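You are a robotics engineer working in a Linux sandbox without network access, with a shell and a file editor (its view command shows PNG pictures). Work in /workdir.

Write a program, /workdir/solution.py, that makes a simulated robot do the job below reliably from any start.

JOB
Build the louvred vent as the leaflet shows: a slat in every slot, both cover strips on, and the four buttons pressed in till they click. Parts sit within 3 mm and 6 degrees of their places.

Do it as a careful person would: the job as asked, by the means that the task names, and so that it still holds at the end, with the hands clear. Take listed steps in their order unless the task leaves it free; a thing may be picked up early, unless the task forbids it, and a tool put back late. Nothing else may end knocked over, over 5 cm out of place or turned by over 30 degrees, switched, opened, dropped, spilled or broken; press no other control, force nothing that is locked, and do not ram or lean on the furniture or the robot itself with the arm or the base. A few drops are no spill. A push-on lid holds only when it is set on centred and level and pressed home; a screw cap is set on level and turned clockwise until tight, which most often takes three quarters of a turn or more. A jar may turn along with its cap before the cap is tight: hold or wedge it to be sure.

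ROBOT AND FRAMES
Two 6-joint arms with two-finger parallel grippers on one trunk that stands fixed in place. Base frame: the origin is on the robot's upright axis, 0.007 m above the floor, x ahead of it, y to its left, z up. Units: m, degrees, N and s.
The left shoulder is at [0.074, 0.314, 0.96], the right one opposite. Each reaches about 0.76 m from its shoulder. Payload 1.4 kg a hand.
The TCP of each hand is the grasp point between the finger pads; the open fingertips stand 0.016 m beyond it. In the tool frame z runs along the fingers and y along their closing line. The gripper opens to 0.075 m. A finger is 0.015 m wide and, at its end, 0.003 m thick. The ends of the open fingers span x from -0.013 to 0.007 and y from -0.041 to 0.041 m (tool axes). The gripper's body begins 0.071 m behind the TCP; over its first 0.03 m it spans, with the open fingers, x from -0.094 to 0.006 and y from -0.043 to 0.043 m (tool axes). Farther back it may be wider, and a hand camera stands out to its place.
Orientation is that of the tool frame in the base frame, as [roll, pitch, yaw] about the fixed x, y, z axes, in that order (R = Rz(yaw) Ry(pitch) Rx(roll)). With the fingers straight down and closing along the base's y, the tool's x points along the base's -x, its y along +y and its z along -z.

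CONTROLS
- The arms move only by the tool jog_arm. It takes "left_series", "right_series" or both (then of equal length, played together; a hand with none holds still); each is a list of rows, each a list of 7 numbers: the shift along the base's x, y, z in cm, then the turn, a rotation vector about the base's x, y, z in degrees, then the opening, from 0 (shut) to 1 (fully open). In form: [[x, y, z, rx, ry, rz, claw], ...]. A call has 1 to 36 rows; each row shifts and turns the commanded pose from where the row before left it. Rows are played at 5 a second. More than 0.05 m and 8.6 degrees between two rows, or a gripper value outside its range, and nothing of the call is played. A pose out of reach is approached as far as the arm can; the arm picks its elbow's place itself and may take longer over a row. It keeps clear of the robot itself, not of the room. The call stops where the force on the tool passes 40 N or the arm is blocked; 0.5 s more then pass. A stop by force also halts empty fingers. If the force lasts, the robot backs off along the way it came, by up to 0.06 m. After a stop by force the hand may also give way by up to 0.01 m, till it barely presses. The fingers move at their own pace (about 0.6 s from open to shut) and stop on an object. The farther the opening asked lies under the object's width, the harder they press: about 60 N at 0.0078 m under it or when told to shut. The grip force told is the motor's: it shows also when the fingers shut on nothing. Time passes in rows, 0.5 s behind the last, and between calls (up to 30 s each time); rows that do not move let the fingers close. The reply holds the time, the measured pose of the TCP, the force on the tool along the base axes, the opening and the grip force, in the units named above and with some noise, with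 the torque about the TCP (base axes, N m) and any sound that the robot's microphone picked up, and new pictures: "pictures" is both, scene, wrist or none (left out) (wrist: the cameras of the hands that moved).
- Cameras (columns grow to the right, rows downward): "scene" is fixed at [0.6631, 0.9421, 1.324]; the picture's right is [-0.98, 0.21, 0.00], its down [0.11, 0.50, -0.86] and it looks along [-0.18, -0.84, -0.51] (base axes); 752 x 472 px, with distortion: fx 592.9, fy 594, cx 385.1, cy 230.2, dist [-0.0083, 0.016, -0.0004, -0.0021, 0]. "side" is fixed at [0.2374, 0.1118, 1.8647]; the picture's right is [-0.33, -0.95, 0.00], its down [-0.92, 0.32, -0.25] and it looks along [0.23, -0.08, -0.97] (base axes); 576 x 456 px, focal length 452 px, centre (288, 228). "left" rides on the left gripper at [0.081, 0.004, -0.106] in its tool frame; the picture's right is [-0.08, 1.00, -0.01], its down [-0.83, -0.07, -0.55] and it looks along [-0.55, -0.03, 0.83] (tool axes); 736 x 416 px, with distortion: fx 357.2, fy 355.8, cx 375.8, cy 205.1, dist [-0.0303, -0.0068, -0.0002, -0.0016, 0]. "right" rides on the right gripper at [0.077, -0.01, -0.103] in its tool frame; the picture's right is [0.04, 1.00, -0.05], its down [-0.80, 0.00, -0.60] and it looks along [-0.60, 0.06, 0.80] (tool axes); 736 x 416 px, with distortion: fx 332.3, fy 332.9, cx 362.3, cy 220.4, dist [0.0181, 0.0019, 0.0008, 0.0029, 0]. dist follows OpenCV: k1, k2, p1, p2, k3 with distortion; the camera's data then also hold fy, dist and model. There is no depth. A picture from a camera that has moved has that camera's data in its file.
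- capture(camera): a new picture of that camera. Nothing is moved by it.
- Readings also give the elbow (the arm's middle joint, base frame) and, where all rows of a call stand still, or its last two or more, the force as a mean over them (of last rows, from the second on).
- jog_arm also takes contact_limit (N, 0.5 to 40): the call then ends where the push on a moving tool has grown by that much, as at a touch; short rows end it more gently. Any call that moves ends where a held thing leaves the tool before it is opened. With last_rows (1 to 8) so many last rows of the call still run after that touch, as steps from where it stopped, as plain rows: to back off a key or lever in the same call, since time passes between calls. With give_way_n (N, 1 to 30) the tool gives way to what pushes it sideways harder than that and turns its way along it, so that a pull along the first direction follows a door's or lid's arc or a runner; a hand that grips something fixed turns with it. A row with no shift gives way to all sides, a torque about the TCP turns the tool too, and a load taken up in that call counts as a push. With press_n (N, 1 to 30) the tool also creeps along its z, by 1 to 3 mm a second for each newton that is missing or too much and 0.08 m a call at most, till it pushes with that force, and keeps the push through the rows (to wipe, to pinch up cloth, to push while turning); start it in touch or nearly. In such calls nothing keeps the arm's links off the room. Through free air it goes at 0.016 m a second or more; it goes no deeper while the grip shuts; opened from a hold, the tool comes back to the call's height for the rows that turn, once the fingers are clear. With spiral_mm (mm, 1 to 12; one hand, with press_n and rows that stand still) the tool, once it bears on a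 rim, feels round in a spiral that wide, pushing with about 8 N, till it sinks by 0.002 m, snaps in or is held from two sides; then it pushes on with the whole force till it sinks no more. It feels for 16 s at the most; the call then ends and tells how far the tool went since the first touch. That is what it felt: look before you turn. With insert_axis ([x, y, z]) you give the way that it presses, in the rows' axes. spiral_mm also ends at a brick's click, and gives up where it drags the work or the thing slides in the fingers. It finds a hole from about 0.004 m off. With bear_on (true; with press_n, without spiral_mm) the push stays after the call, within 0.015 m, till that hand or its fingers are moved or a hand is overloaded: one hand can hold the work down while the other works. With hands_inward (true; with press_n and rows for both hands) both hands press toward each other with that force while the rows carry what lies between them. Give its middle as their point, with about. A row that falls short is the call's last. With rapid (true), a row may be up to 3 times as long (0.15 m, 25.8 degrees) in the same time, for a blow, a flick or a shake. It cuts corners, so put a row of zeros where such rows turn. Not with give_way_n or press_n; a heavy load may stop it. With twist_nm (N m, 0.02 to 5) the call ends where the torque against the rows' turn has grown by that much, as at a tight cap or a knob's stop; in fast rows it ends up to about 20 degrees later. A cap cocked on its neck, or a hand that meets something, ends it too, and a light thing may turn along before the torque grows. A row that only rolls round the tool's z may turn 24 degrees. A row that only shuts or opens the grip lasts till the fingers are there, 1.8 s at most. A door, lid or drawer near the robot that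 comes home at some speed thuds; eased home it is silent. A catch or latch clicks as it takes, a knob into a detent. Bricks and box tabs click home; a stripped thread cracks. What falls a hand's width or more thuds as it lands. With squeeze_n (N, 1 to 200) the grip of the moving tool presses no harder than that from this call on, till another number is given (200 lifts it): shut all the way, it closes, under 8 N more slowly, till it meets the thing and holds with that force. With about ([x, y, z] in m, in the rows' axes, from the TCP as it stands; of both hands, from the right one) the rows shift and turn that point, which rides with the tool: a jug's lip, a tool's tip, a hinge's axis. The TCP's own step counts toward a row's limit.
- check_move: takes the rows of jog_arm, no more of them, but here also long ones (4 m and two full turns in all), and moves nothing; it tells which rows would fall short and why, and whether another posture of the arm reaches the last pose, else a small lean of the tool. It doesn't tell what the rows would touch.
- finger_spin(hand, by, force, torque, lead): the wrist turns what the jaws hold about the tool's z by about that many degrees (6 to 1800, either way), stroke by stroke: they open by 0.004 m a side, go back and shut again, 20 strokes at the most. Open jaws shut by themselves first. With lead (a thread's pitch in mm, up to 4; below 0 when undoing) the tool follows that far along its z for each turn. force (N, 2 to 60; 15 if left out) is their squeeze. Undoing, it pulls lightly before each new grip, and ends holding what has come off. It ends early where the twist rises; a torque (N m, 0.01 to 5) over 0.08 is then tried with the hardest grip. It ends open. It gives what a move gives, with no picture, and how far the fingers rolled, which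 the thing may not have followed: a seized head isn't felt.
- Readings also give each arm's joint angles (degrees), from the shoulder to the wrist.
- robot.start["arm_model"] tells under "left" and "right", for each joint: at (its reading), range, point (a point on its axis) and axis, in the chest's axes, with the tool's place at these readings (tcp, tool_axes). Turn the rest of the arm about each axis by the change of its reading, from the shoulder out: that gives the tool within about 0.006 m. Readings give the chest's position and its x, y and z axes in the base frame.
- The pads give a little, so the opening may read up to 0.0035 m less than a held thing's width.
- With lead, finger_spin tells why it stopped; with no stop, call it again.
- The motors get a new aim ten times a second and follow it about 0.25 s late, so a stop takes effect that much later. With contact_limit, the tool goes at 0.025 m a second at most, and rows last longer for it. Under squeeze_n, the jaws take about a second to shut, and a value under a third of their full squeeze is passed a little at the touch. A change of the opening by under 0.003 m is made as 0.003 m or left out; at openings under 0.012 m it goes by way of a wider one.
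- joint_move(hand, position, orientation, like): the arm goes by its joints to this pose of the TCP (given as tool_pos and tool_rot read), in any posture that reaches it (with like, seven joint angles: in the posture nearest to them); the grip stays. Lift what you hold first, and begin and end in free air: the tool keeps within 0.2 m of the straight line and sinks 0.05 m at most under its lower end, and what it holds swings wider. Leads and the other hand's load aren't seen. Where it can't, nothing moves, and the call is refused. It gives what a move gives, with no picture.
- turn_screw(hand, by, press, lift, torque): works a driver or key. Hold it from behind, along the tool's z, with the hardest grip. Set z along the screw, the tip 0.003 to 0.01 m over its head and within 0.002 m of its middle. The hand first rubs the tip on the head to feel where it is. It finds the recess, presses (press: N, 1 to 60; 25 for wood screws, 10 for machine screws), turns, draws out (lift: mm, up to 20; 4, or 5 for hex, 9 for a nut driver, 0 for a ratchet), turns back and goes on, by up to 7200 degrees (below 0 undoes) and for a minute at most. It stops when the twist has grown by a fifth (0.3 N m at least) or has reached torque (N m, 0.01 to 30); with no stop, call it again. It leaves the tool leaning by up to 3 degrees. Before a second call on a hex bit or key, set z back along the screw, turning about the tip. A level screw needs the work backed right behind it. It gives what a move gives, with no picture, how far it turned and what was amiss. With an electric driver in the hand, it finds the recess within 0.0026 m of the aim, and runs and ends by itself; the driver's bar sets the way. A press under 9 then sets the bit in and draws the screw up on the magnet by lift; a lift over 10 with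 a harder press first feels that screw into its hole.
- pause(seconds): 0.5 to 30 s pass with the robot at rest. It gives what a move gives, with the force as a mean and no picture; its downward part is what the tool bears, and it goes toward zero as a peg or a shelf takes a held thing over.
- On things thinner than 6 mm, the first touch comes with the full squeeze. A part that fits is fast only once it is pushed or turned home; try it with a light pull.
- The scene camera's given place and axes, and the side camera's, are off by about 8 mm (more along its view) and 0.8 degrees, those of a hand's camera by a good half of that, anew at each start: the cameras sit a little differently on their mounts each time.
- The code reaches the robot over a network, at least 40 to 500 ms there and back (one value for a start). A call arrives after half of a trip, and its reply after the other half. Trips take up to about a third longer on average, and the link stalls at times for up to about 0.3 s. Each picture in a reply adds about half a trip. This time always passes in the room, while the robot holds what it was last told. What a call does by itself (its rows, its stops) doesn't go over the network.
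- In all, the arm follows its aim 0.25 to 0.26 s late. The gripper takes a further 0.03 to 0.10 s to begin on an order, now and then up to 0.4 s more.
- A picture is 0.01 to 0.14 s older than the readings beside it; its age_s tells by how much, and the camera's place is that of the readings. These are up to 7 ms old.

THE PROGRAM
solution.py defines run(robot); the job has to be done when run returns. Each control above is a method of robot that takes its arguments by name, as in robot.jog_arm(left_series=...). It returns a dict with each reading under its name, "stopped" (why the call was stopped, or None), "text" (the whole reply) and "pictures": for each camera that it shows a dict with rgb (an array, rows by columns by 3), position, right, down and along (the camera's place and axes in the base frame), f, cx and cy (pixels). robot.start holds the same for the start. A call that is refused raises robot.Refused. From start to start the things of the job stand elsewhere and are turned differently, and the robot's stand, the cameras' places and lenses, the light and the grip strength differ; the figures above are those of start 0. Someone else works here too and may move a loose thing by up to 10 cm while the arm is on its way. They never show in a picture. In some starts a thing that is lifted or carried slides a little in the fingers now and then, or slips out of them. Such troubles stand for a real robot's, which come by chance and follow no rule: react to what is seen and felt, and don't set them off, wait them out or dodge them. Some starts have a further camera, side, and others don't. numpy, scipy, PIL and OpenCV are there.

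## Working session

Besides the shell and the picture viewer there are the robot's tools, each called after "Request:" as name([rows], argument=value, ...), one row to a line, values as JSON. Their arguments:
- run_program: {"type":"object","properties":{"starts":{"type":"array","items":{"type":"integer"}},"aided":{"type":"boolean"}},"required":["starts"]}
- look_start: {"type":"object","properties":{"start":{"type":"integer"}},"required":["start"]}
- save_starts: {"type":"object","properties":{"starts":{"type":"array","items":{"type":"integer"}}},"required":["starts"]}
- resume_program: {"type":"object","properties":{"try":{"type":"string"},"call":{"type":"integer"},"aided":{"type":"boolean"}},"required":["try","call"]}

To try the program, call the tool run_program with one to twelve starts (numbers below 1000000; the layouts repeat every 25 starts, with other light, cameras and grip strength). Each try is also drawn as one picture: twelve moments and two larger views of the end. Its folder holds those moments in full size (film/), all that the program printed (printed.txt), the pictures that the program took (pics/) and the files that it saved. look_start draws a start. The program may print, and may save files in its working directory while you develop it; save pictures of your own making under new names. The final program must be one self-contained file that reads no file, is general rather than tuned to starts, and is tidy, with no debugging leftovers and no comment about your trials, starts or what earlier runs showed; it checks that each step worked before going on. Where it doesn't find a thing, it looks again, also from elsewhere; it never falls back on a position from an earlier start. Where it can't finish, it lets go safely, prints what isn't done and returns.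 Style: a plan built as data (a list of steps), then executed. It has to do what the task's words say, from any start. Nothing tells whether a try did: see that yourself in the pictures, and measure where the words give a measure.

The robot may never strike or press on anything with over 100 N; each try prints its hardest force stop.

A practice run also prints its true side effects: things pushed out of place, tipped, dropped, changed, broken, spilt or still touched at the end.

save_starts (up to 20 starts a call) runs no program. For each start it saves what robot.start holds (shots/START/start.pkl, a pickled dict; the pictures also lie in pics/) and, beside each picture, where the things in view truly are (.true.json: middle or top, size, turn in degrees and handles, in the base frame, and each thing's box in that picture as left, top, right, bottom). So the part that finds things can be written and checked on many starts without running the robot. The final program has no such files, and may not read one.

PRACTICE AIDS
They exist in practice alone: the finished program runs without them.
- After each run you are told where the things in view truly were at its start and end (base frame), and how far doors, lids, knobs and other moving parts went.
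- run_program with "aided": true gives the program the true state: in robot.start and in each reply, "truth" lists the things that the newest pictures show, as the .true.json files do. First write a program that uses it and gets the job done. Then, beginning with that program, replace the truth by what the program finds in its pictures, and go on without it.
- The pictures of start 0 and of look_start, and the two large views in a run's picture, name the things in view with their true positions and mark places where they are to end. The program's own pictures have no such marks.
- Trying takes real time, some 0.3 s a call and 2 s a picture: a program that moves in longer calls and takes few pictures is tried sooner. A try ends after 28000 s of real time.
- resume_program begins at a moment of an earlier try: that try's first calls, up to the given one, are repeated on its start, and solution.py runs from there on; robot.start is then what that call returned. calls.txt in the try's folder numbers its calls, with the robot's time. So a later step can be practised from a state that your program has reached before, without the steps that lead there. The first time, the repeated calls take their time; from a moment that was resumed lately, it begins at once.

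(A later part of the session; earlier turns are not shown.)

```bash
cd /workdir && cat dev/src/a_head.py dev/src/b_solids.py dev/src/c_parts.py dev/src/d_vision.py
```

```text
"""Builds the louvred vent: seven slats, two cover strips, four buttons.

All places are measured with the hand cameras by fitting solid models of the
parts to the edges in the pictures. The arms are soft, so every part is led
home by touch, with light pushes against the faces that guide it.
"""
import collections
import itertools
import re

import cv2
import numpy as np
from scipy.linalg import block_diag
from scipy.spatial import ConvexHull
from scipy.spatial.transform import Rotation

MM = 0.001
DEG = np.pi / 180
X, Y, Z = np.eye(3)


# ---------------------------------------------------------------- poses

def unit(v):
    return v / np.linalg.norm(v, axis=-1, keepdims=True)


def rot(vector):
    return cv2.Rodrigues(np.asarray(vector, float))[0]


def rotvec(matrix):
    axis = (matrix - matrix.T)[[2, 0, 1], [1, 2, 0]] / 2
    sine, cosine = np.linalg.norm(axis), (np.trace(matrix) - 1) / 2
    if cosine < -0.9:
        return Rotation.from_matrix(matrix).as_rotvec()
    return axis * np.arctan2(sine, cosine) / max(sine, 1e-12)


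def squared(axes):
    """The rotation nearest to three rounded axes."""
    return Rotation.from_matrix(np.array(axes).T).as_matrix()


def pose(position=(0, 0, 0), rotation=None):
    t = np.eye(4)
    t[:3, 3] = position
    if rotation is not None:
        t[:3, :3] = rotation
    return t


def inv(t):
    return pose(-t[:3, :3].T @ t[:3, 3], t[:3, :3].T)


def carry(t, points):
    return np.asarray(points, float) @ t[:3, :3].T + t[:3, 3]


def nudge(t, twist):
    """The pose shifted by twist[:3] and turned in place by twist[3:]."""
    return pose(t[:3, 3] + twist[:3], rot(twist[3:]) @ t[:3, :3])


def offset(t, origin):
    """The twist that nudges origin to t."""
    return np.r_[t[:3, 3] - origin[:3, 3], rotvec(t[:3, :3] @ origin[:3, :3].T)]


def cross_matrix(v):
    return np.array([[0, -v[2], v[1]], [v[2], 0, -v[0]], [-v[1], v[0], 0]])


def spread(shift_mm, turn_deg, axes=None):
    """Covariance of a twist from its deviations along and about three axes."""
    s = np.r_[np.ones(3) * shift_mm * MM, np.ones(3) * turn_deg * DEG]
    both = np.kron(np.eye(2), np.eye(3) if axes is None else axes)
    return both @ np.diag(s ** 2) @ both.T


# ---------------------------------------------------------------- solid models

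NOTHING, BOARD, RED, COVER, PALE, BEECH, TABLE, HOLE, ROBOT, FINGER = range(10)


class Solid:
    """A convex piece, given by its corners in mm."""

    def __init__(self, corners, material, rounded=False):
        self.corners = np.array(corners, float) * MM
        self.material = material
        self.middle = self.corners.mean(axis=0)
        self.radius = np.linalg.norm(self.corners - self.middle, axis=1).max()
        hull = ConvexHull(self.corners)
        _, first, face = np.unique(np.round(hull.equations, 5) + 0.0, axis=0,
                                   return_index=True, return_inverse=True)
        self.planes = hull.equations[first]
        self.edges = []
        for i, (simplex, neighbours) in enumerate(zip(hull.simplices, hull.neighbors)):
            for k, j in enumerate(neighbours):
                a, b = self.planes[face[i], :3], self.planes[face[j], :3]
                if i < j and a @ b < 0.99999:
                    outline_only = material == FINGER or rounded and a @ b > 0.6
                    self.edges.append((*self.corners[np.delete(simplex, k)], a, b, outline_only))


def box(xs, ys, zs, material):
    return Solid([(x, y, z) for x in xs for y in ys for z in zs], material)


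def lathe(x, y, profile, material, sides=16):
    """A turned piece about an upright axis; profile lists (radius, height)."""
    angles = np.arange(sides) * 2 * np.pi / sides
    return Solid([(x + r * np.cos(a), y + r * np.sin(a), z) for r, z in profile for a in angles],
                 material, rounded=True)


def hole(x, y, z, radius):
    return lathe(x, y, [(radius, z - 0.03), (radius, z + 0.03)], HOLE)


def clipped(polygon, *limits):
    """The part of a convex polygon where normal . point <= level for all limits."""
    for normal, level in limits:
        points, polygon = np.array(polygon, float), []
        for p, q in zip(points, np.roll(points, -1, axis=0)):
            a, b = p @ normal - level, q @ normal - level
            if a <= 0:
                polygon.append(p)
            if a * b < 0:
                polygon.append(p + (q - p) * a / (a - b))
    return polygon


def along_edges(solids, spacing):
    """Rows of: a point on an edge, the step to the next, the two faces' normals, outline only."""
    rows = []
    for solid in solids:
        for p, q, a, b, outline_only in solid.edges:
            count = max(1, int(round(np.linalg.norm(q - p) / spacing)))
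            rows += [np.r_[p + (q - p) * (i + 0.5) / count, (q - p) / count, a, b, outline_only]
                     for i in range(count)]
    return np.array(rows).reshape(-1, 13)


class Shape:
    """Solids that move together, with points along their edges."""

    def __init__(self, solids, spacing=2 * MM):
        self.solids = solids
        rows = along_edges([s for s in solids if s.material not in (ROBOT, TABLE)], spacing)
        self.points, self.steps, self.side_a, self.side_b = np.split(rows[:, :12], 4, axis=1)
        self.soft = rows[:, 12] > 0
        self.hard = [s for s in solids if s.material != HOLE]
        feelers = np.concatenate([s.corners for s in self.hard] + [along_edges(self.hard, 5 * MM)[:, :3]])
        self.feelers = feelers[np.unique(np.round(feelers / (2 * MM)), axis=0, return_index=True)[1]]
        self.middles = np.array([s.middle for s in self.hard])
        self.radii = np.array([s.radius for s in self.hard])


class Body:
    """A shape at a place; with a covariance, the fit may move it."""

    def __init__(self, shape, place=None, covariance=None):
        self.shape = shape
        self.place = np.eye(4) if place is None else place
        self.covariance = covariance


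def cast(bodies, eye, rays):
    """First hits of unit rays: distance, material, normal and index of the body."""
    count = len(rays)
    depth = np.full(count, 9.0)
    material = np.zeros(count, int)
    normal = np.zeros((count, 3))
    owner = np.full(count, -1)
    for index, body in enumerate(bodies):
        turn = body.place[:3, :3]
        origin, local = carry(inv(body.place), eye), rays @ turn
        for solid in body.shape.solids:
            towards = unit(solid.corners - origin)
            axis = unit(towards.mean(axis=0))
            cone = (towards @ axis).min()
            near = np.flatnonzero(local @ axis >= cone) if cone > 0 else np.arange(count)
            if not len(near):
                continue
            slope = local[near] @ solid.planes[:, :3].T + 1e-12
            t = -(solid.planes[:, :3] @ origin + solid.planes[:, 3]) / slope
            entries = np.where(slope < 0, t, -9)
            entry = entries.max(axis=1)
            hit = (entry <= np.where(slope > 0, t, 9).min(axis=1)) & (entry > 0) & (entry < depth[near])
            near = near[hit]
            depth[near], material[near], owner[near] = entry[hit], solid.material, index
            normal[near] = solid.planes[entries[hit].argmax(axis=1), :3] @ turn.T
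    return depth, material, normal, owner


def clearance(some, others, enough=0.03):
    """About how far two groups of bodies are apart; below zero they overlap."""
    for a, b in itertools.product(some, others):
        for probe, target in ((a, b), (b, a)):
            shape, between = target.shape, inv(target.place) @ probe.place
            points = between[:3, :3] @ probe.shape.feelers.T + between[:3, 3:]
            outside = np.maximum(points.min(axis=1) - shape.middles, shape.middles - points.max(axis=1))
            for i in np.flatnonzero(np.linalg.norm(np.maximum(outside, 0), axis=1) - shape.radii < enough):
                planes = shape.hard[i].planes
                enough = min(enough, (planes[:, :3] @ points + planes[:, 3:]).max(axis=0).min())
    return enough

# ---------------------------------------------------------------- the kit
# Sizes in mm. The jig's axes: origin on the board under the frame's middle,
# x along the slats away from the robot, y to the left, z up.

PIXEL_CENTRE = 0.5
FRAME_TOP = 41.8
TABLE_TOP = -7.0
SLOT_ANGLE = 49.5 * DEG
SLOT_DOWN = np.array([0, np.cos(SLOT_ANGLE), -np.sin(SLOT_ANGLE)])
SLOT_FACE = np.array([0, np.sin(SLOT_ANGLE), np.cos(SLOT_ANGLE)])
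SLOT_MIDDLES = [np.array([0, 32.0 * k - 0.2, 22.7]) for k in range(-3, 4)]
SLAT_SIZE = np.array([148.6, 6.4, 41.4])
STRIP_SIZE = np.array([29.8, 276.0, 9.6])
RAIL_X, PIN_Y, BUTTON_Y = 82.0, 55.0, 118.0
BUTTON_HEAD, BUTTON_STEM, BUTTON_TOP = 16.0, 20.0, 12.7
FINGER_END = np.array([[7.0, 0.0, 16.0], [-4.3, 0.0, 16.0]])     # front and back corner, in the tool's axes
FINGERTIP = FINGER_END[0]
SIGHT = np.array([-np.sin(18 * DEG), 0, np.cos(18 * DEG)])     # a hand camera's clearest line, in the tool's axes
FIELD = np.array([0.85, 0.47])


def frame_solids():
    face, down = SLOT_FACE[1:], SLOT_DOWN[1:]
    outline = [(-138, 0), (138, 0), (138, FRAME_TOP), (-138, FRAME_TOP)]
    walls = [middle[1:] @ face for middle in SLOT_MIDDLES] + [1e3]
    teeth = [clipped(outline, (face, walls[0] - 3.85))]
    for k, middle in enumerate(SLOT_MIDDLES):
        lower, upper = walls[k] - 3.85, walls[k] + 3.85
        lip = (upper - FRAME_TOP * face[1]) / face[0] + 2.3
        teeth.append(clipped(outline, (-face, -upper), (face, walls[k + 1] - 3.85), ((-1, 0), -lip)))
        teeth.append(clipped(outline, (face, upper), (-face, -lower), (-down, -(middle[1:] @ down + 21))))
    solids = []
    for s in (-1, 1):
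        solids.append(box((s * 75.1, s * 95), (-138, 138), (0, FRAME_TOP), RED))
        solids.append(box((-67.1, 67.1), (s * 118.2, s * 138), (0, FRAME_TOP), RED))
        solids += [Solid([(s * x, y, z) for x in (67.1, 75.1) for y, z in tooth], RED) for tooth in teeth]
        for t in (-1, 1):
            solids.append(hole(s * RAIL_X, t * BUTTON_Y, FRAME_TOP, 4.3))
            pin = [(3, FRAME_TOP), (3, FRAME_TOP + 5.3), (1.2, FRAME_TOP + 9.3)]
            solids.append(lathe(s * RAIL_X, t * PIN_Y, pin, BEECH, 12))
    return solids


def jig_solids():
    solids = [box((-170, 149.5), (-400, 400), (-0.2, 0), BOARD),
              box((-170, 149.5), (-400, 400), (TABLE_TOP, -0.2), TABLE),
              box((-220, 185), (-460, 460), (-40, TABLE_TOP), TABLE),
              box((-99.5, 79.5), (-366, -338.6), (0, 24), PALE)]
    for s in (-1, 1):
        solids += [box((s * 69.8, s * 107.5), (t * 112.8, t * 150.5), (0, 7.8), PALE) for t in (-1, 1)]
        solids.append(box((s * 43.1, s * 56.9), (167.5, 388.5), (0, 19.4), PALE))
        solids.append(box((s * 90 - 15, s * 90 - 5), (-295, -178), (0, 7.8), PALE))
    return solids


def strip_solids():
    x, y, z = STRIP_SIZE / 2
    return [box((-x, x), (-y, y), (-z, z), COVER)] + [
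        hole(0, t * along, s * z, radius) for s in (-1, 1) for t in (-1, 1)
        for along, radius in ((BUTTON_Y, 4.55), (PIN_Y, 3.3))]


def button_solids():
    """A button about the middle of its head's underside, stem down."""
    head = [(8, 0), (8, 6.5), (7.4, 9), (6, 11.2), (3.5, BUTTON_TOP)]
    stem = [(4, 0), (4, 3 - BUTTON_STEM), (3.3, 1 - BUTTON_STEM), (2, -BUTTON_STEM)]
    return [lathe(0, 0, head, BEECH, 20), lathe(0, 0, stem, BEECH, 12)]


def finger_solids(side, material, margin):
    """A finger of the shut gripper, in the tool's axes."""
    sections = [[(x + margin * dx, side * (y + margin * dy), z + margin * (z > 0))
                 for x, y, dx, dy in ((7, inner, 1, -1), (7, outer, 1, 1), (back, inner, -1, -1),
                                      (back, inner + thickness, -1, 1))]
                for z, inner, outer, back, thickness in ((16, 0, 2.7, -4.3, 1.5), (-11, 1.2, 7.6, -33.6, 1.5),
                                                         (-42, 0.5, 20.5, -62, 1.5), (-72, 0, 28, -94, 20))]
    return [Solid(a + b, material) for a, b in zip(sections, sections[1:])]


def palm_solids():
    camera = [(x, y, z) for x, z in ((101, -92), (60, -118), (114, -113), (76, -141)) for y in (-26, 26)]
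    return [box((-96, 8), (-45, 45), (-135, -69), ROBOT), box((-80, -8), (-36, 36), (-260, -135), ROBOT),
            box((0, 76), (-22, 22), (-160, -122), ROBOT), Solid(camera, ROBOT)]


FRAME = Shape(frame_solids())
JIG = Shape(jig_solids())
BACKDROP = Shape([box((-220, 400), (-600, 600), (-40, TABLE_TOP), TABLE),
                  box((215, 400), (-250, 250), (-40, 20), TABLE), box((260, 400), (-250, 250), (20, 300), TABLE)])
SLAT = Shape([box(*np.outer(SLAT_SIZE / 2, (-1, 1)), PALE)])
STRIP = Shape(strip_solids())
BUTTON = Shape(button_solids(), 1 * MM)
PALM = Shape(palm_solids())
FOREARM = Shape([lathe(0, 0, [(50, 0), (50, 270)], ROBOT, 8)])
JAWS = [Shape(finger_solids(side, ROBOT, 1.0)) for side in (-1, 1)]
FINGERTIPS = [Shape(finger_solids(side, FINGER, 0.0)[:2]) for side in (-1, 1)]
FINGER_ROOTS = Shape([box((-100, 12), (-90, 90), (-80, -36), ROBOT)])


RACK_PLACES = [pose(np.array([0, 182.2 + 32 * k, 26.8]) * MM) for k in range(7)]
BLOCK_PLACES = [pose(np.array([x, -352.3, 24]) * MM) for x in (-85, -35, 15, 65)]
STRIP_STORE = np.array([0, -240, 13]) * MM
SLOT_PLACES = [pose(middle * MM, np.c_[X, SLOT_FACE, -SLOT_DOWN]) for middle in SLOT_MIDDLES]
STRIP_PLACES = [pose(np.array([x, 0, FRAME_TOP + STRIP_SIZE[2] / 2]) * MM) for x in (RAIL_X, -RAIL_X)]
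BUTTON_PLACES = [pose(np.array([x, y, FRAME_TOP + STRIP_SIZE[2]]) * MM)
                 for x in (RAIL_X, -RAIL_X) for y in (BUTTON_Y, -BUTTON_Y)]
HALF_TURNS = [np.eye(4)] + [pose(rotation=rot(axis * np.pi)) for axis in (X, Y, Z)]


class Kind:
    """A kind of loose part, its seats in the vent and in the store, and beads (x, y, z, radius) that fill it.

    Turned by lying it has its length along x; tilts says how far it may pitch and roll from there.
    """

    def __init__(self, name, shape, size, seats, stores, tint, beads, lying, tilts):
        self.name, self.shape, self.size = name, shape, np.array(size) * MM
        self.seats, self.stores, self.tint = seats, stores, tint
        self.vagueness = (3, 15) if shape is BUTTON else (6, 4)     # of a first guess at its place: mm, degrees
        self.beads, self.lying, self.tilts = np.array(beads) * MM, rot(lying * np.pi / 2), np.radians(tilts)

    def apart(self, one, other):
        """How far the part's points move from one place to another; a turn that changes nothing doesn't count."""
        if self.shape is BUTTON:
            return np.linalg.norm(carry(one, self.beads[-4:, :3]) - carry(other, self.beads[-4:, :3]), axis=1).max()
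        corners = self.shape.solids[0].corners
        return min(np.linalg.norm(carry(one @ turn, corners) - carry(other, corners), axis=1).max()
                   for turn in HALF_TURNS)


def beads_in(size):
    radius = size.min() / 2
    return [(*middle, radius) for middle in itertools.product(
        *(np.linspace(radius - side / 2, side / 2 - radius, int(np.ceil(side / 10))) for side in size))]
< truncated lines 345-427 >
...alette
        self.image = cv2.GaussianBlur(picture["rgb"].astype(np.float32), (0, 0), 0.6)
        self.focal = np.array([picture["f"], picture.get("fy", picture["f"])])
        self.centre = np.array([picture["cx"], picture["cy"]]) - PIXEL_CENTRE
        self.dist = np.array(picture.get("dist", np.zeros(5)), float)
        self.size = np.array(self.image.shape[1::-1])
        self.place, self.covariance = place, covariance
        self.screens = list(screens)

    def project(self, points):
        """Pixels of points; those behind or far beside the camera land outside."""
        local = (np.asarray(points) - self.place[:3, 3]) @ self.place[:3, :3]
        x, y = np.moveaxis(np.clip(local[..., :2] / np.maximum(local[..., 2:], 1e-4), -1.5, 1.5), -1, 0)
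        k1, k2, p1, p2, k3 = self.dist
        r = np.minimum(x * x + y * y, 2.0)
        gain = 1 + r * (k1 + r * (k2 + r * k3))
        bent = np.stack([x * gain + 2 * p1 * x * y + p2 * (r + 2 * x * x),
                         y * gain + p1 * (r + 2 * y * y) + 2 * p2 * x * y], axis=-1)
        return np.where(local[..., 2:] > 0.01, bent * self.focal + self.centre, -1e3)

    def rays(self, pixels):
        flat = (np.asarray(pixels, float).reshape(-1, 1, 2) - self.centre) / self.focal
        flat = cv2.undistortPoints(flat, np.eye(3), self.dist)[:, 0]
        return unit(np.c_[flat, np.ones(len(flat))]) @ self.place[:3, :3].T

    def inside(self, pixels, margin=3):
        return np.all((pixels >= margin) & (pixels <= self.size - 1 - margin), axis=-1)

    def colours(self, pixels):
        grid = np.asarray(pixels, np.float32)
        flat = grid.reshape(len(grid), -1, 2)
        seen = cv2.remap(self.image, flat, None, cv2.INTER_LINEAR, borderMode=cv2.BORDER_REPLICATE)
        return seen.reshape(grid.shape[:-1] + (3,))

    def trace(self, bodies, rays):
        screens = [Body(s.shape, self.place @ s.place) for s in self.screens]
        return cast(list(bodies) + screens, self.place[:3, 3], rays)

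    def grid(self, step):
        return np.stack(np.meshgrid(*(np.arange(0, n, step) + (step - 1) / 2 for n in self.size)), axis=-1)

    def expected(self, bodies, step=4):
        """Pictures of the material that each pixel should show, and of its distance."""
        grid = self.grid(step)
        depth, material, _, _ = self.trace(bodies, self.rays(grid))
        return [np.kron(v.reshape(grid.shape[:2]), np.ones((step, step), int))[:self.size[1], :self.size[0]]
                for v in (material, depth)]


class Edges:
    """The models' edges that a view should show, and the steps of colour found across them."""

    def __init__(self, view, bodies, reach, only=None):
        self.view, self.reach = view, reach
        eye = view.place[:3, 3]
        parts = [self.facing(view, body, index) for index, body in enumerate(bodies) if only in (None, body)]
        local, points, across, owner = (np.concatenate(p) for p in zip(*parts))
        self.count = len(points)
        if not self.count:
            return
        pixels = view.project(points)
        probes = np.concatenate([pixels + across * s for s in (-1.0, 1.0, -3.0, 3.0)])
        rays = np.concatenate([unit(points - eye), view.rays(probes)])
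        depth, material, normal, hit = (a.reshape((5, len(points)) + a.shape[1:]) for a in view.trace(bodies, rays))
        distance = np.linalg.norm(points - eye, axis=1)
        clear = (depth[0] > distance - 0.5 * MM) & np.all((material != ROBOT) | (depth > distance), axis=0)
        differs = ((material[1] != material[2]) | (np.sum(normal[1] * normal[2], axis=1) < 0.75)
                   | (hit[1] != hit[2]) & (np.abs(depth[1] - depth[2]) > 0.012))
        plain = (material[1] == material[3]) & (material[2] == material[4])
        keep = clear & differs & plain
        if only:
            material = np.where(hit == owner, material, NOTHING)
        elif reach > BOLD_REACH:
            keep &= (material[1] != material[2]) & ~np.isin(material[1:3], (PALE, BEECH, HOLE)).any(axis=0)
        self.local, self.owner, self.across = local[keep], owner[keep], across[keep]
        self.pixels, self.count = pixels[keep], int(keep.sum())
        if self.count:
            self.search(material[1:3, keep], depth[1:3, keep], normal[1:3, keep])

    @staticmethod
    def facing(view, body, index):
        shape = body.shape
        sight = carry(inv(body.place), view.place[:3, 3]) - shape.points
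        a, b = np.sum(sight * shape.side_a, axis=1) > 0, np.sum(sight * shape.side_b, axis=1) > 0
        front = np.flatnonzero(np.where(shape.soft, a != b, a | b))
        pixels = view.project(carry(body.place, shape.points[front]))
        step = view.project(carry(body.place, (shape.points + shape.steps)[front])) - pixels
        length = np.linalg.norm(step, axis=1)
        keep = view.inside(pixels, 5) & (front * 0.618034 % 1 < length / 4) & (length < 100)
        local = shape.points[front[keep]]
        across = step[keep, ::-1] * [-1, 1] / length[keep, None]
        return local, carry(body.place, local), across, np.full(len(local), index)

    def search(self, material, depth, normal):
        """Scores every offset across each edge by how well its step of colour fits."""
        wanted, scatter = self.view.palette.steps(material, depth, normal)
        steps = np.arange(-self.reach - 3, self.reach + 4)
        line = self.pixels[:, None] + steps[:, None] * self.across[:, None]
        along = 1.3 * self.across[:, None, ::-1] * [1, -1]
        profile = sum(self.view.colours(line + along * t) for t in (-1, 0, 1)) / 3
        slope = np.linalg.norm(profile[:, 2:] - profile[:, :-2], axis=2)[:, 1:-1]
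        before, here, after = slope[:, :-2], slope[:, 1:-1], slope[:, 2:]
        one, other = (profile[:, :-6] + profile[:, 1:-5]) / 2, (profile[:, 6:] + profile[:, 5:-1]) / 2
        misfit = (self.view.palette.change(material, [one, other]) - wanted[:, None]) / scatter[:, None]
        contrast = here / (0.05 * (one + other).mean(axis=2) + 4)
        score = np.exp(-0.5 * np.sum(misfit ** 2, axis=2)) * contrast ** 2 / (1 + contrast ** 2)
        score *= (here >= before) & (here > after) & self.view.inside(line[:, 3:-3], 1)
        fine = 0.5 * (before - after) / np.minimum(before - 2 * here + after, -1e-6)
        best = np.argsort(-score, axis=1)[:, :5]
        self.profile = score
        self.scores = np.take_along_axis(score, best, axis=1)
        self.offsets = np.take_along_axis(steps[3:-3] + np.clip(fine, -0.5, 0.5), best, axis=1)

    def compare(self, bodies, sigma):
        """Weights, pixel errors, and the pixel motion for a shift of each edge point."""
        view = self.view
        points = np.empty_like(self.local)
        for index, body in enumerate(bodies):
            mine = self.owner == index
            points[mine] = carry(body.place, self.local[mine])
        moved = np.sum((view.project(points) - self.pixels) * self.across, axis=1)
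        errors = self.offsets - moved[:, None]
        belief = self.scores * np.exp(-0.5 * (errors / sigma) ** 2)
        total = belief.sum(axis=1)
        error = np.sum(belief * errors, axis=1) / (total + 1e-9)
        local = (points - view.place[:3, 3]) @ view.place[:3, :3]
        side = self.across * view.focal / local[:, 2:]
        motion = np.c_[side, -np.sum(side * local[:, :2], axis=1) / local[:, 2]] @ view.place[:3, :3].T
        return total / (total + 0.12), error, points, motion


class Fit:
    """Moves the views and bodies that have a covariance until the edges agree."""

    def __init__(self, views, bodies, reaches=(10, 5, 3), priors=None):
        self.views, self.bodies = views, bodies
        self.free = [v for v in views + bodies if v.covariance is not None]
        self.priors = priors or [v.place for v in self.free]
        for reach in reaches:
            self.edges = [e for e in (Edges(view, bodies, reach) for view in views) if e.count]
            for sigma in np.geomspace(reach * 0.5, max(0.7, reach * 0.15), 7):
                self.step(sigma)
        self.places = [item.place for item in self.free]

    def put(self, places):
        for item, place in zip(self.free, places):
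            item.place = place
        return self

    def step(self, sigma):
        size = 6 * len(self.free)
        normal, pull = np.zeros((size, size)), np.zeros(size)
        for edges in self.edges:
            weight, error, points, motion = edges.compare(self.bodies, sigma)
            rows = np.zeros((edges.count, size))
            for i, item in enumerate(self.free):
                sign = -1.0 if item is edges.view else (
                    (edges.owner == self.bodies.index(item))[:, None] if item in self.bodies else 0.0)
                rows[:, 6 * i:6 * i + 6] = sign * np.c_[motion, np.cross(points - item.place[:3, 3], motion)]
            weight = weight / (1.5 + 0.4 * sigma) ** 2
            normal += rows.T @ (rows * weight[:, None])
            pull += rows.T @ (weight * error)
        self.information = normal.copy()
        for i, (item, prior) in enumerate(zip(self.free, self.priors)):
            part = slice(6 * i, 6 * i + 6)
            firmness = np.linalg.inv(item.covariance)
            normal[part, part] += firmness
            pull[part] += firmness @ offset(prior, item.place)
        self.covariance = np.linalg.inv(normal)
        for item, twist in zip(self.free, (self.covariance @ pull).reshape(-1, 6)):
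            item.place = nudge(item.place, twist)

    def uncertainty(self, item):
        i = 6 * self.free.index(item)
        return self.covariance[i:i + 6, i:i + 6]

    def support(self, body=None, view=None):
        """How many edge points should show, and the share of them that was found."""
        found = [np.zeros(0)]
        for edges in self.edges:
            if view in (None, edges.view):
                weight = edges.compare(self.bodies, 1.0)[0]
                found.append(weight if body is None else weight[edges.owner == self.bodies.index(body)])
        found = np.concatenate(found)
        return len(found), found.sum() / max(1, len(found))

    def evidence(self):
        """The patches of the pictures in which edges were found, less those that chance would give."""
        total = 0.0
        for edges in self.edges:
            _, patch, count = np.unique(edges.pixels // 6 @ [1, 1000], return_inverse=True, return_counts=True)
            total += np.sum((edges.compare(self.bodies, 1.0)[0] - CHANCE_SHARE) / count[patch])
        return total


def best_fit(views, bodies, reaches, tries, plenty=1.0):
    """The best of fits begun from scattered guesses; it stops early at a support of plenty."""
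    free = [item for item in views + bodies if item.covariance is not None]
    priors = [item.place for item in free]
    chance, best = np.random.default_rng(0), None
    for attempt in range(tries):
        for item, prior in zip(free, priors):
            item.place = nudge(prior, chance.multivariate_normal(np.zeros(6), item.covariance) * (attempt > 0))
        fit = Fit(views, bodies, reaches, priors)
        merit = np.mean([fit.support(item if item in bodies else None, item if item in views else None)[1]
                         for item in [b for b in bodies if b in free] or views])
        if best is None or merit > best[0]:
            best = merit, fit
        if merit >= plenty:
            break
    return best[1].put(best[1].places)


def likely_twists(views, bodies, part, doubt, count=3):
    """Distinct twists, up to several times its doubt, that would bring a part's edges onto steps of colour."""
    tables, rates = [np.zeros((0, 81), np.float32)], [np.zeros((0, 6))]
    for edges in (Edges(view, bodies, 40, part) for view in views):
        if edges.count:
            _, _, points, motion = edges.compare(bodies, 1.0)
            tables.append(edges.profile.astype(np.float32))
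            rates.append(np.c_[motion, np.cross(points - part.place[:3, 3], motion)])
    table, rates = np.concatenate(tables), np.concatenate(rates) @ np.linalg.cholesky(doubt)
    if not len(table):
        return rates
    chance = np.random.default_rng(0)
    trials = chance.normal(0, 1, (6000, 6)) * chance.choice([0.5, 1, 2, 4], (6000, 6))
    gauge = np.linalg.qr(rates / np.sqrt(len(rates)), "r").T
    for blur in (4.0, 3.0, 2.2, 1.6, 1.2, 1.0):
        smooth = np.pad(cv2.GaussianBlur(table, (25, 1), blur) * 2.5 * blur, ((0, 0), (1, 1)))
        smooth = smooth / (smooth + 0.3)
        scores = smooth[np.arange(len(table)), np.clip(np.rint(trials @ rates.T).astype(int) + 41, 0, 82)].mean(axis=1)
        scores -= 0.01 * np.log1p(trials ** 2 / 3).sum(axis=1)
        best = trials[best_apart(trials @ gauge, scores, count, 3.0)]
        trials = trials[best_apart(trials @ gauge, scores, 15, 3.0, 8)]
        jitter = chance.multivariate_normal(np.zeros(6), np.linalg.inv(gauge @ gauge.T * 4 / blur ** 2 + np.eye(6)),
                                            (15, len(trials)))
        trials = np.r_[trials, (trials + jitter).reshape(-1, 6)]
    return best @ np.linalg.cholesky(doubt).T


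def sample(view, image, points, places):
    """An image's values at the points, for each of many places of them; NaN outside it."""
    world = np.einsum("pij,nj->pni", places[:, :3, :3], points) + places[:, None, :3, 3]
    pixels = view.project(world).astype(np.float32)
    return cv2.remap(image, pixels, None, cv2.INTER_NEAREST, borderValue=(np.nan,) * 4)


def level_places(xs, ys, z, yaws):
    return np.array([pose((x, y, z), turn) for turn in (rot(Z * yaw * DEG) for yaw in yaws) for x in xs for y in ys])


def guess_jig(view):
    """Likely places of the jig: a red frame on a dark board on a light table."""
    def ring(x, y, z, count):
        s = np.linspace(-1, 1, count)
        return [(a * x, b * y, z) for t in s for a, b in ((t, -1), (t, 1), (-1, t), (1, t))]

    frame = ring(84, 128, FRAME_TOP, 12)
    board = [(x, y, 0) for x in (-150, -125, 130) for y in np.linspace(-140, 380, 12)] + ring(20, 50, 0, 3)
    table = [(x - 10, y, z) for x, y, z in ring(182, 422, -10, 10)]
    wanted = np.repeat(LOOKS[[RED, BOARD, TABLE], :2], [len(frame), len(board), len(table)], axis=0)
    image = looks_of(cv2.GaussianBlur(view.image, (0, 0), 2))[..., :2].copy()
    image[view.expected([])[0] == ROBOT] = np.nan
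    places = level_places(np.arange(0.42, 0.7, 0.012), np.arange(-0.3, 0.3, 0.012), 0.75, np.arange(-24, 25, 3))
    seen = sample(view, image, np.array(frame + board + table) * MM, places)
    shown = np.isfinite(seen)
    count = shown.sum(axis=1, keepdims=True) + 1e-6
    a, b = (np.where(shown, v - np.where(shown, v, 0).sum(axis=1, keepdims=True) / count, 0) for v in (seen, wanted))
    match = (a * b).sum(axis=1) / np.sqrt((a * a).sum(axis=1) * (b * b).sum(axis=1) + 1e-6)
    marks = np.c_[places[:, :3, 3], 0.1 * places[:, :3, 0]]
    return places[best_apart(marks, match @ [0.4, 0.6] * count[:, 0, 0] ** 0.3, 5, 0.018)]
```

```bash
cd /workdir && tail -n 14 dev/src/c_parts.py; sed -n 1,80p dev/src/d_vision.py; cat dev/src/e_arm.py dev/src/f_hands.py
```

```text
def beads_in(size):
    radius = size.min() / 2
    return [(*middle, radius) for middle in itertools.product(
        *(np.linspace(radius - side / 2, side / 2 - radius, int(np.ceil(side / 10))) for side in size))]


BUTTON_BEADS = [(x, y, 4, 4) for x in (-3, 3) for y in (-3, 3)] + [(0, 0, z, 4) for z in (9, -4, -10, -16)]
SLATS = Kind("slat", SLAT, SLAT_SIZE, SLOT_PLACES, RACK_PLACES, PALE, beads_in(SLAT_SIZE), X, (15, 50))
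STRIPS = Kind("strip", STRIP, STRIP_SIZE, STRIP_PLACES, [], RED, beads_in(STRIP_SIZE), Z, (8, 20))
BUTTONS = Kind("button", BUTTON, [BUTTON_HEAD] * 3, BUTTON_PLACES, BLOCK_PLACES, PALE, BUTTON_BEADS, Y, (60, 1))


def gripper(tool, gap, fingers=JAWS):
    return [Body(shape, tool @ pose(Y * side * gap / 2)) for side, shape in zip((-1, 1), fingers)] + [Body(PALM, tool)]

# ---------------------------------------------------------------- pictures

BOLD_REACH = 22     # a wider search heeds only the outlines of frame and board
CHANCE_SHARE = 0.3

# Usual look of each material: log brightness, log red/green, log green/blue.
LOOKS = np.array([[0.5, 0.2, 0.2], [0.0, 0.2, 0.08], [0.28, 0.55, 0.08], [0.28, 0.52, 0.1], [0.77, 0.16, 0.2],
                  [0.85, 0.26, 0.24], [0.85, 0.19, 0.28], [-0.6, 0.62, 0.1], [0.0, 0.1, 0.05], [-0.4, 0.05, -0.05]])
SCATTER = np.array([0.5, 0.11, 0.12])


def looks_of(rgb):
    r, g, b = np.moveaxis(np.asarray(rgb, np.float32) + 6, -1, 0)
    return np.stack([np.log(r + g + b), np.log(r / g), np.log(g / b)], axis=-1)


def camera_pose(picture):
    return pose(picture["position"], squared([picture["right"], picture["down"], picture["along"]]))


class Palette:
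    """How the materials look to one camera; it learns that from the views that were fitted."""

    def __init__(self):
        self.looks, self.doubt = LOOKS.copy(), np.zeros_like(LOOKS)
        self.doubt[[NOTHING, ROBOT]] = 0.25, 0.15, 0.15
        self.doubt[[RED, COVER, BEECH, TABLE, HOLE]] = 0.0, 0.03, 0.1
        self.samples = {material: [] for material in (RED, COVER, PALE, BEECH, TABLE)}
        self.casts = []

    def learn(self, view, bodies):
        pixels = view.grid(5).reshape(-1, 2)
        _, material, normal, _ = view.trace(bodies, view.rays(pixels))
        looks, material = looks_of(view.colours(pixels)), material * (normal[:, 2] > 0.5)
        if np.sum(material == BOARD) < 200:
            return
        board = np.median(looks[material == BOARD], axis=0)
        self.casts.append(board - LOOKS[BOARD])
        self.doubt[NOTHING] = 0.1, 0.0, 0.03
        for each, samples in self.samples.items():
            if np.sum(material == each) > 20:
                samples.append(np.median(looks[material == each], axis=0) - board)
                self.looks[each], self.doubt[each] = LOOKS[BOARD] + np.median(samples, axis=0), 0.0

    def change(self, material, colours):
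        """The change of look across edges; a side of unknown material counts as looking as usual."""
        looks = looks_of(colours)
        if self.casts:
            looks[material == NOTHING] = self.looks[NOTHING] + np.median(self.casts, axis=0)
        return looks[1] - looks[0]

    def steps(self, material, depth, normal):
        """The change of look from one side of each edge to the other, and its scatter.

        Upright faces and those that lie deeper are darker, red wood is redder in the shade,
        and undersides take on the table's warm light.
        """
        deeper = np.tanh((depth[1] - depth[0]) / 0.015) * ~np.isin(material, (NOTHING, TABLE)).any(axis=0)
        light = 0.35 * (normal[1, :, 2] - normal[0, :, 2]) * (material != FINGER).all(axis=0) - 0.4 * deeper
        under = np.maximum(-normal[..., 2:], 0) * (material != FINGER)[..., None]
        step = self.looks[material[1]] - self.looks[material[0]] + (under[1] - under[0]) * (-0.2, 0.15, 0.2)
        step[:, 0] += light
        step[:, 1] -= 0.2 * light * np.isin(material, (RED, COVER)).mean(axis=0)
        doubt = (self.doubt[material] + 0.1 * under).sum(axis=0) + np.outer(np.abs(deeper), X / 5)
        return step, SCATTER + 0.25 * np.abs(step) + doubt


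class View:
    """A picture, the place of its camera, and the robot's parts that hide some of it."""

    def __init__(self, picture, palette, place, covariance=None, screens=()):
        self.palette = palette
        self.image = cv2.GaussianBlur(picture["rgb"].astype(np.float32), (0, 0), 0.6)
        self.focal = np.array([picture["f"], picture.get("fy", picture["f"])])
        self.centre = np.array([picture["cx"], picture["cy"]]) - PIXEL_CENTRE
        self.dist = np.array(picture.get("dist", np.zeros(5)), float)
        self.size = np.array(self.image.shape[1::-1])
        self.place, self.covariance = place, covariance
        self.screens = list(screens)


# ---------------------------------------------------------------- arms

JOINTS = [0, 1, 3, 4, 5, 6]
FULL_GAP = 0.075
SLACK = np.array([0.15, 0.42, 0.3, 0.3, 0.22, 0.22]) * DEG     # how far friction holds a joint back
STIFFNESS = np.array([80.0, 80.0, 80.0, 10.0, 10.0, 10.0])     # N m per radian
PLAY = 0.13 * DEG
BACKLASH = np.array([0.13, 0.02, 0.01, 0.0, 0.05, 0.03]) * DEG
DROOP = np.array([0, 0.15, 0, 0, 0, 0]) * DEG
ROW_UNITS = np.repeat([0.01, DEG], 3)
DOWN = np.diag([-1.0, 1.0, -1.0])


def pointing(yaw=0.0, pitch=0.0):
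    """The tool pointing down, then pitched forward and turned left (degrees)."""
    return rot(Z * yaw * DEG) @ rot(-Y * pitch * DEG) @ DOWN


class Arm:
    """One arm's kinematics in the base frame, its readings, and what it was last told."""

    def __init__(self, name, start):
        self.name, self.side = name, 1 if name == "left" else -1
        model = start["arm_model"][name]
        chest = pose(start["chest position"], squared(start["chest axes"]))
        self.rest = np.radians(model["at"])[JOINTS]
        self.limits = np.radians(model["range"])[JOINTS].T
        self.limits[0, 2] = 20 * DEG     # a straighter elbow follows its aim poorly
        self.points = carry(chest, np.array(model["point"])[JOINTS])
        self.axes = unit(np.array(model["axis"])[JOINTS]) @ chest[:3, :3].T
        self.rest_tool = chest @ pose(model["tcp"], squared(model["tool_axes"]))
        self.joints, self.play = self.rest, np.zeros(6)
        self.read(start)
        self.lose_aim()
        self.claw = min(1.0, self.gap / FULL_GAP)

    def lose_aim(self):
        """Takes the arm to be aimed at where it stands, for want of better knowledge."""
        self.aim, self.told = self.joints, self.forward(self.joints)
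        self.trim, self.adrift = np.zeros(6), True

    def read(self, reply):
        turn = Rotation.from_euler("xyz", reply[self.name + "_tool_rot"], degrees=True).as_matrix()
        self.reading = pose(reply[self.name + "_tool_pos"], turn)
        joints = self.solve(self.reading, np.radians(reply[self.name + "_joint angles"])[JOINTS], (-9, 9))[0]
        self.play = np.clip(self.play + (joints - self.joints) / PLAY, -1, 1)
        self.joints = joints
        self.gap = reply[self.name + "_finger_gap"]

    def chain(self, joints):
        """The tool's pose, and a point and the direction of each joint's axis."""
        turn, shift, points, axes = np.eye(3), np.zeros(3), [], []
        for point, axis, angle in zip(self.points, self.axes, joints - self.rest):
            points.append(turn @ point + shift)
            axes.append(turn @ axis)
            turn = turn @ rot(axis * angle)
            shift = points[-1] - turn @ point
        return pose(shift, turn) @ self.rest_tool, np.array(points), np.array(axes)

    def forward(self, joints):
        return self.chain(joints)[0]

    def jacobian(self, joints):
        tool, points, axes = self.chain(joints)
        return tool, np.c_[np.cross(axes, tool[:3, 3] - points), axes].T

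    def weights(self, joints):
        """Roughly the torque that the arm's weight puts on each joint."""
        tool, points, axes = self.chain(joints)
        places = np.array([(points[1] + points[2]) / 2, (points[2] + points[3]) / 2, points[3], points[4],
                           points[5], carry(tool, [-0.04, 0, -0.1])])
        borne = np.array([1.2, 1.2, 0.45, 0.4, 0.4, 0.6]) * (np.array([1, 2, 2, 3, 4, 5]) >= np.arange(6)[:, None])
        levers = borne @ places - borne.sum(axis=1)[:, None] * points
        return 9.81 * np.sum(np.cross(levers, -Z) * axes, axis=1)

    def solve(self, tool, joints, limits):
        """The joints within the limits that come nearest to a pose, and by how much they miss it."""
        scale = np.array([1, 1, 1, 0.2, 0.2, 0.2])
        for _ in range(30):
            here, jacobian = self.jacobian(joints)
            error = offset(tool, here) * scale
            if np.linalg.norm(error) < 1e-5:
                break
            jacobian = jacobian * scale[:, None]
            for _ in range(2):
                step = np.linalg.solve(jacobian.T @ jacobian + 1e-5 * np.eye(6), jacobian.T @ error)
                jacobian = jacobian * np.where(step < 0, joints > limits[0], joints < limits[1])
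            before, joints = joints, np.clip(joints + step * min(1, 0.5 / (np.abs(step).max() + 1e-12)), *limits)
            if np.abs(joints - before).max() < 1e-4 and np.linalg.norm(error) > 1e-3:
                break
        return joints, np.linalg.norm(error)

    def posture_toward(self, point):
        """A relaxed posture from which to solve for poses near a point."""
        reach = point - self.points[0]
        return np.array([np.arctan2(reach[1], reach[0]) * self.axes[0, 2], 45 * DEG, 70 * DEG, 45 * DEG, 90 * DEG, 0])

    def aim_for(self, joints, before):
        """Where to aim, coming from before, for friction and backlash to leave the arm at these joints."""
        way = np.tanh((joints - before) / (0.08 * DEG))
        return joints + DROOP + self.trim + SLACK * way + BACKLASH * (way - np.abs(way) * self.play)

    def rows_to(self, joints, pace):
        """Rows that lead the aim to these joints, starting and ending gently; the robot heeds two decimals."""
        joints = np.clip(joints, self.limits[0] - [0, 0, 5 * DEG, 0, 0, 0], self.limits[1])
        marks = [self.forward(self.aim + (joints - self.aim) * s) for s in np.linspace(0, 1, 7)]
        moves = np.array([offset(b, a) for a, b in zip(marks, marks[1:])])
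        need = 6 * max(np.linalg.norm(moves[:, :3], axis=1).max() / (0.04 * pace),
                       np.linalg.norm(moves[:, 3:], axis=1).max() / (7.5 * DEG * pace))
        count = int(np.ceil(need + 1e-9))
        shares = np.ones(count) if count < 3 else np.r_[0.35, 0.7, np.ones(count - 2), 0.65, 0.3]
        rows = []
        for share in np.cumsum(shares) / shares.sum():
            row = np.round(offset(self.forward(self.aim + (joints - self.aim) * share), self.told) / ROW_UNITS, 2)
            self.told = nudge(self.told, row * ROW_UNITS)
            rows.append([*row.tolist(), self.claw])
        self.aim = joints
        return rows

    def still(self, count=1):
        return [[0.0] * 6 + [self.claw]] * count


# ---------------------------------------------------------------- calibration
# A hand's errors, in rows of six: joint offsets, sag per N m, backlash, the twist about the shoulder
# by which the arm was trued up, and its camera's twist about the TCP.

TWIST_UNITS = np.repeat([MM, DEG], 3)
ERROR_UNITS = np.vstack([np.full((3, 6), DEG), TWIST_UNITS, TWIST_UNITS])
USUAL_ERRORS = ERROR_UNITS * [[0, 0.3, 0.1, 0, 0, 0], [0, 0.035, 0.01, 0.37, 0.7, 0],
                              -BACKLASH / DEG, [0] * 6, [-0.6, 0, -1, 0, -0.1, 0]]
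ERROR_RANGES = ERROR_UNITS * [[1.3, 0.7, 0.5, 3.7, 1.4, 3.7], [0.001, 0.02, 0.02, 0.2, 0.3, 0.001],
                              [0.04, 0.04, 0.04, 0.05, 0.06, 0.06], [30, 30, 30, 3, 3, 3], [0.6] * 3 + [0.4] * 3]
JIG_RANGES = TWIST_UNITS * [300, 300, 100, 0.2, 0.2, 30]
TRUEING_LIMIT = 0.15     # near full stretch the trueing shrinks, so that it turns no joint by more than this
UNMODELLED = spread(0.45, 0.12)


def swing(arm, turn=np.eye(3)):
    """Takes a twist in turned axes to the twist that it gives at the end of a lever arm."""
    return np.block([[turn, -cross_matrix(arm) @ turn], [np.zeros((3, 3)), turn]])


class Hand(Arm):
    """An arm with its camera, the errors of its readings, and the part it holds."""

    def __init__(self, name, start):
        super().__init__(name, start)
        self.firmness, self.usual = self.foreknowledge()
        self.errors = self.usual.copy()
        self.palette = Palette()
        self.mount = self.find_mount(start["pictures"][name])
        self.part, self.grip, self.width = None, None, 0.0

    def foreknowledge(self):
        """How firmly and where the errors are expected: they cancel for a tool that points down ahead of the arm."""
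        firmness = np.diag(ERROR_RANGES.ravel() ** -2)
        pull = firmness @ USUAL_ERRORS.ravel()
        for place in itertools.product((0.25, 0.45), [self.points[0, 1]], (0.78, 0.95)):
            joints, _ = self.solve(pose(place, DOWN), self.posture_toward(np.array(place)), self.limits)
            rates = self.jacobian(joints)[1][:3] @ self.influences(joints, np.zeros(6)) / (1.5 * MM)
            firmness[:24, :24] += rates.T @ rates
        return firmness, np.linalg.solve(firmness, pull)

    def find_mount(self, picture):
        """Where the camera sits on the tool, from the fingertips' outline in its picture."""
        told = inv(self.reading) @ camera_pose(picture)
        view = View(picture, self.palette, told, spread(4, 0.4), [Body(FINGER_ROOTS, inv(told))])
        best_fit([view], gripper(np.eye(4), self.gap, FINGERTIPS)[:2], (20, 10, 4), tries=5)
        return view.place

    def influences(self, joints, play):
        """How each of the arm's errors turns the joints."""
        tool, jacobian = self.jacobian(joints)
        trueing = np.linalg.solve(jacobian + 1e-9 * np.eye(6), swing(tool[:3, 3] - self.points[1]))
        return np.hstack([np.eye(6), np.diag(self.weights(joints)), np.diag(play), trueing])

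    def deviation(self, influences):
        """How far the joints are from their readings, and how that changes with the errors."""
        rates = influences.copy()
        trueing = rates[:, 18:] @ self.errors[18:24]
        most = np.abs(trueing).argmax()
        if abs(trueing[most]) > TRUEING_LIMIT:
            share = TRUEING_LIMIT / abs(trueing[most])
            rates[:, 18:] = share * (rates[:, 18:] - np.outer(trueing / trueing[most], rates[most, 18:]))
            trueing = share * trueing
        return rates[:, :18] @ self.errors[:18] + trueing, rates

    def error_at(self, joints):
        return self.deviation(self.influences(joints, self.play))[0]

    def camera_on_tool(self):
        return nudge(np.eye(4), self.errors[24:]) @ self.mount


class Calibration:
    """The jig's place and both hands' errors, fitted to all that the cameras have seen."""

    def __init__(self, hands):
        self.hands = hands
        self.jig = np.eye(4)
        self.sightings = []
        self.firmness = block_diag(np.diag(JIG_RANGES ** -2), *(hand.firmness for hand in hands))
        self.covariance = np.linalg.inv(self.firmness)

    def knows(self, hand):
        return any(sighting[0] is hand for sighting in self.sightings)

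    def tool(self, hand, joints=None):
        """Where the tool truly is, in the jig's axes."""
        joints = hand.joints if joints is None else joints
        return inv(self.jig) @ hand.forward(joints + hand.error_at(joints))

    def joints_for(self, hand, tool, margin, near=None):
        """The readings, a margin inside their limits, that bring the tool nearest to a pose; and its miss."""
        goal = self.jig @ tool
        joints = hand.posture_toward(goal[:3, 3]) if near is None else near
        error = hand.error_at(joints)
        for _ in range(2):
            limits = hand.limits + [np.maximum(error + margin, 0), np.minimum(error - margin, 0)]
            true, miss = hand.solve(goal, joints + error, limits)
            if miss > 0.03:
                return true - error, miss
            for _ in range(2):
                error = hand.error_at(np.clip(true - error, *hand.limits))
            joints = true - error
        return joints, miss

    def camera(self, hand, joints, influences):
        """The camera's pose in the jig's axes, and how it moves with each unknown."""
        error, by_error = hand.deviation(influences)
        tool, jacobian = hand.jacobian(joints + error)
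        camera = tool @ hand.camera_on_tool()
        arm, first = camera[:3, 3] - tool[:3, 3], 6 + 30 * self.hands.index(hand)
        rates = np.zeros((6, len(self.firmness)))
        rates[:, :6] = -swing(camera[:3, 3] - self.jig[:3, 3])
        rates[:, first:first + 30] = np.hstack([swing(arm) @ jacobian @ by_error, swing(arm, tool[:3, :3])])
        return inv(self.jig) @ camera, np.kron(np.eye(2), self.jig[:3, :3].T) @ rates

    def expect(self, hand):
        """Where the hand's camera should be now, and the covariance of that."""
        camera, rates = self.camera(hand, hand.joints, hand.influences(hand.joints, hand.play))
        return camera, rates @ self.covariance @ rates.T + UNMODELLED

    def add(self, hand, seen, covariance):
        if not self.sightings:
            self.jig = self.expect(hand)[0] @ inv(seen)
        self.sightings.append((hand, hand.joints, hand.influences(hand.joints, hand.play), seen,
                               np.linalg.inv(covariance + UNMODELLED)))
        for trust in (1e4, 1e3, 100, 20) if len(self.sightings) < 20 else (60, 20):
            self.refit(trust)

    def refit(self, trust):
        tilt = np.cross(Z, self.jig[:3, 2])
        strain = np.r_[0, 0, 0, tilt, np.ravel([hand.errors - hand.usual for hand in self.hands])]
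        normal, pull = self.firmness.copy(), -self.firmness @ strain
        for hand, joints, influences, seen, weight in self.sightings:
            camera, rates = self.camera(hand, joints, influences)
            error = offset(seen, camera)
            weight = weight / (1 + error @ weight @ error / trust)
            normal += rates.T @ weight @ rates
            pull += rates.T @ weight @ error
        self.covariance = np.linalg.inv(normal)
        step = self.covariance @ pull
        self.jig = nudge(self.jig, step[:6])
        for hand, change in zip(self.hands, step[6:].reshape(-1, 30)):
            hand.errors += change
```

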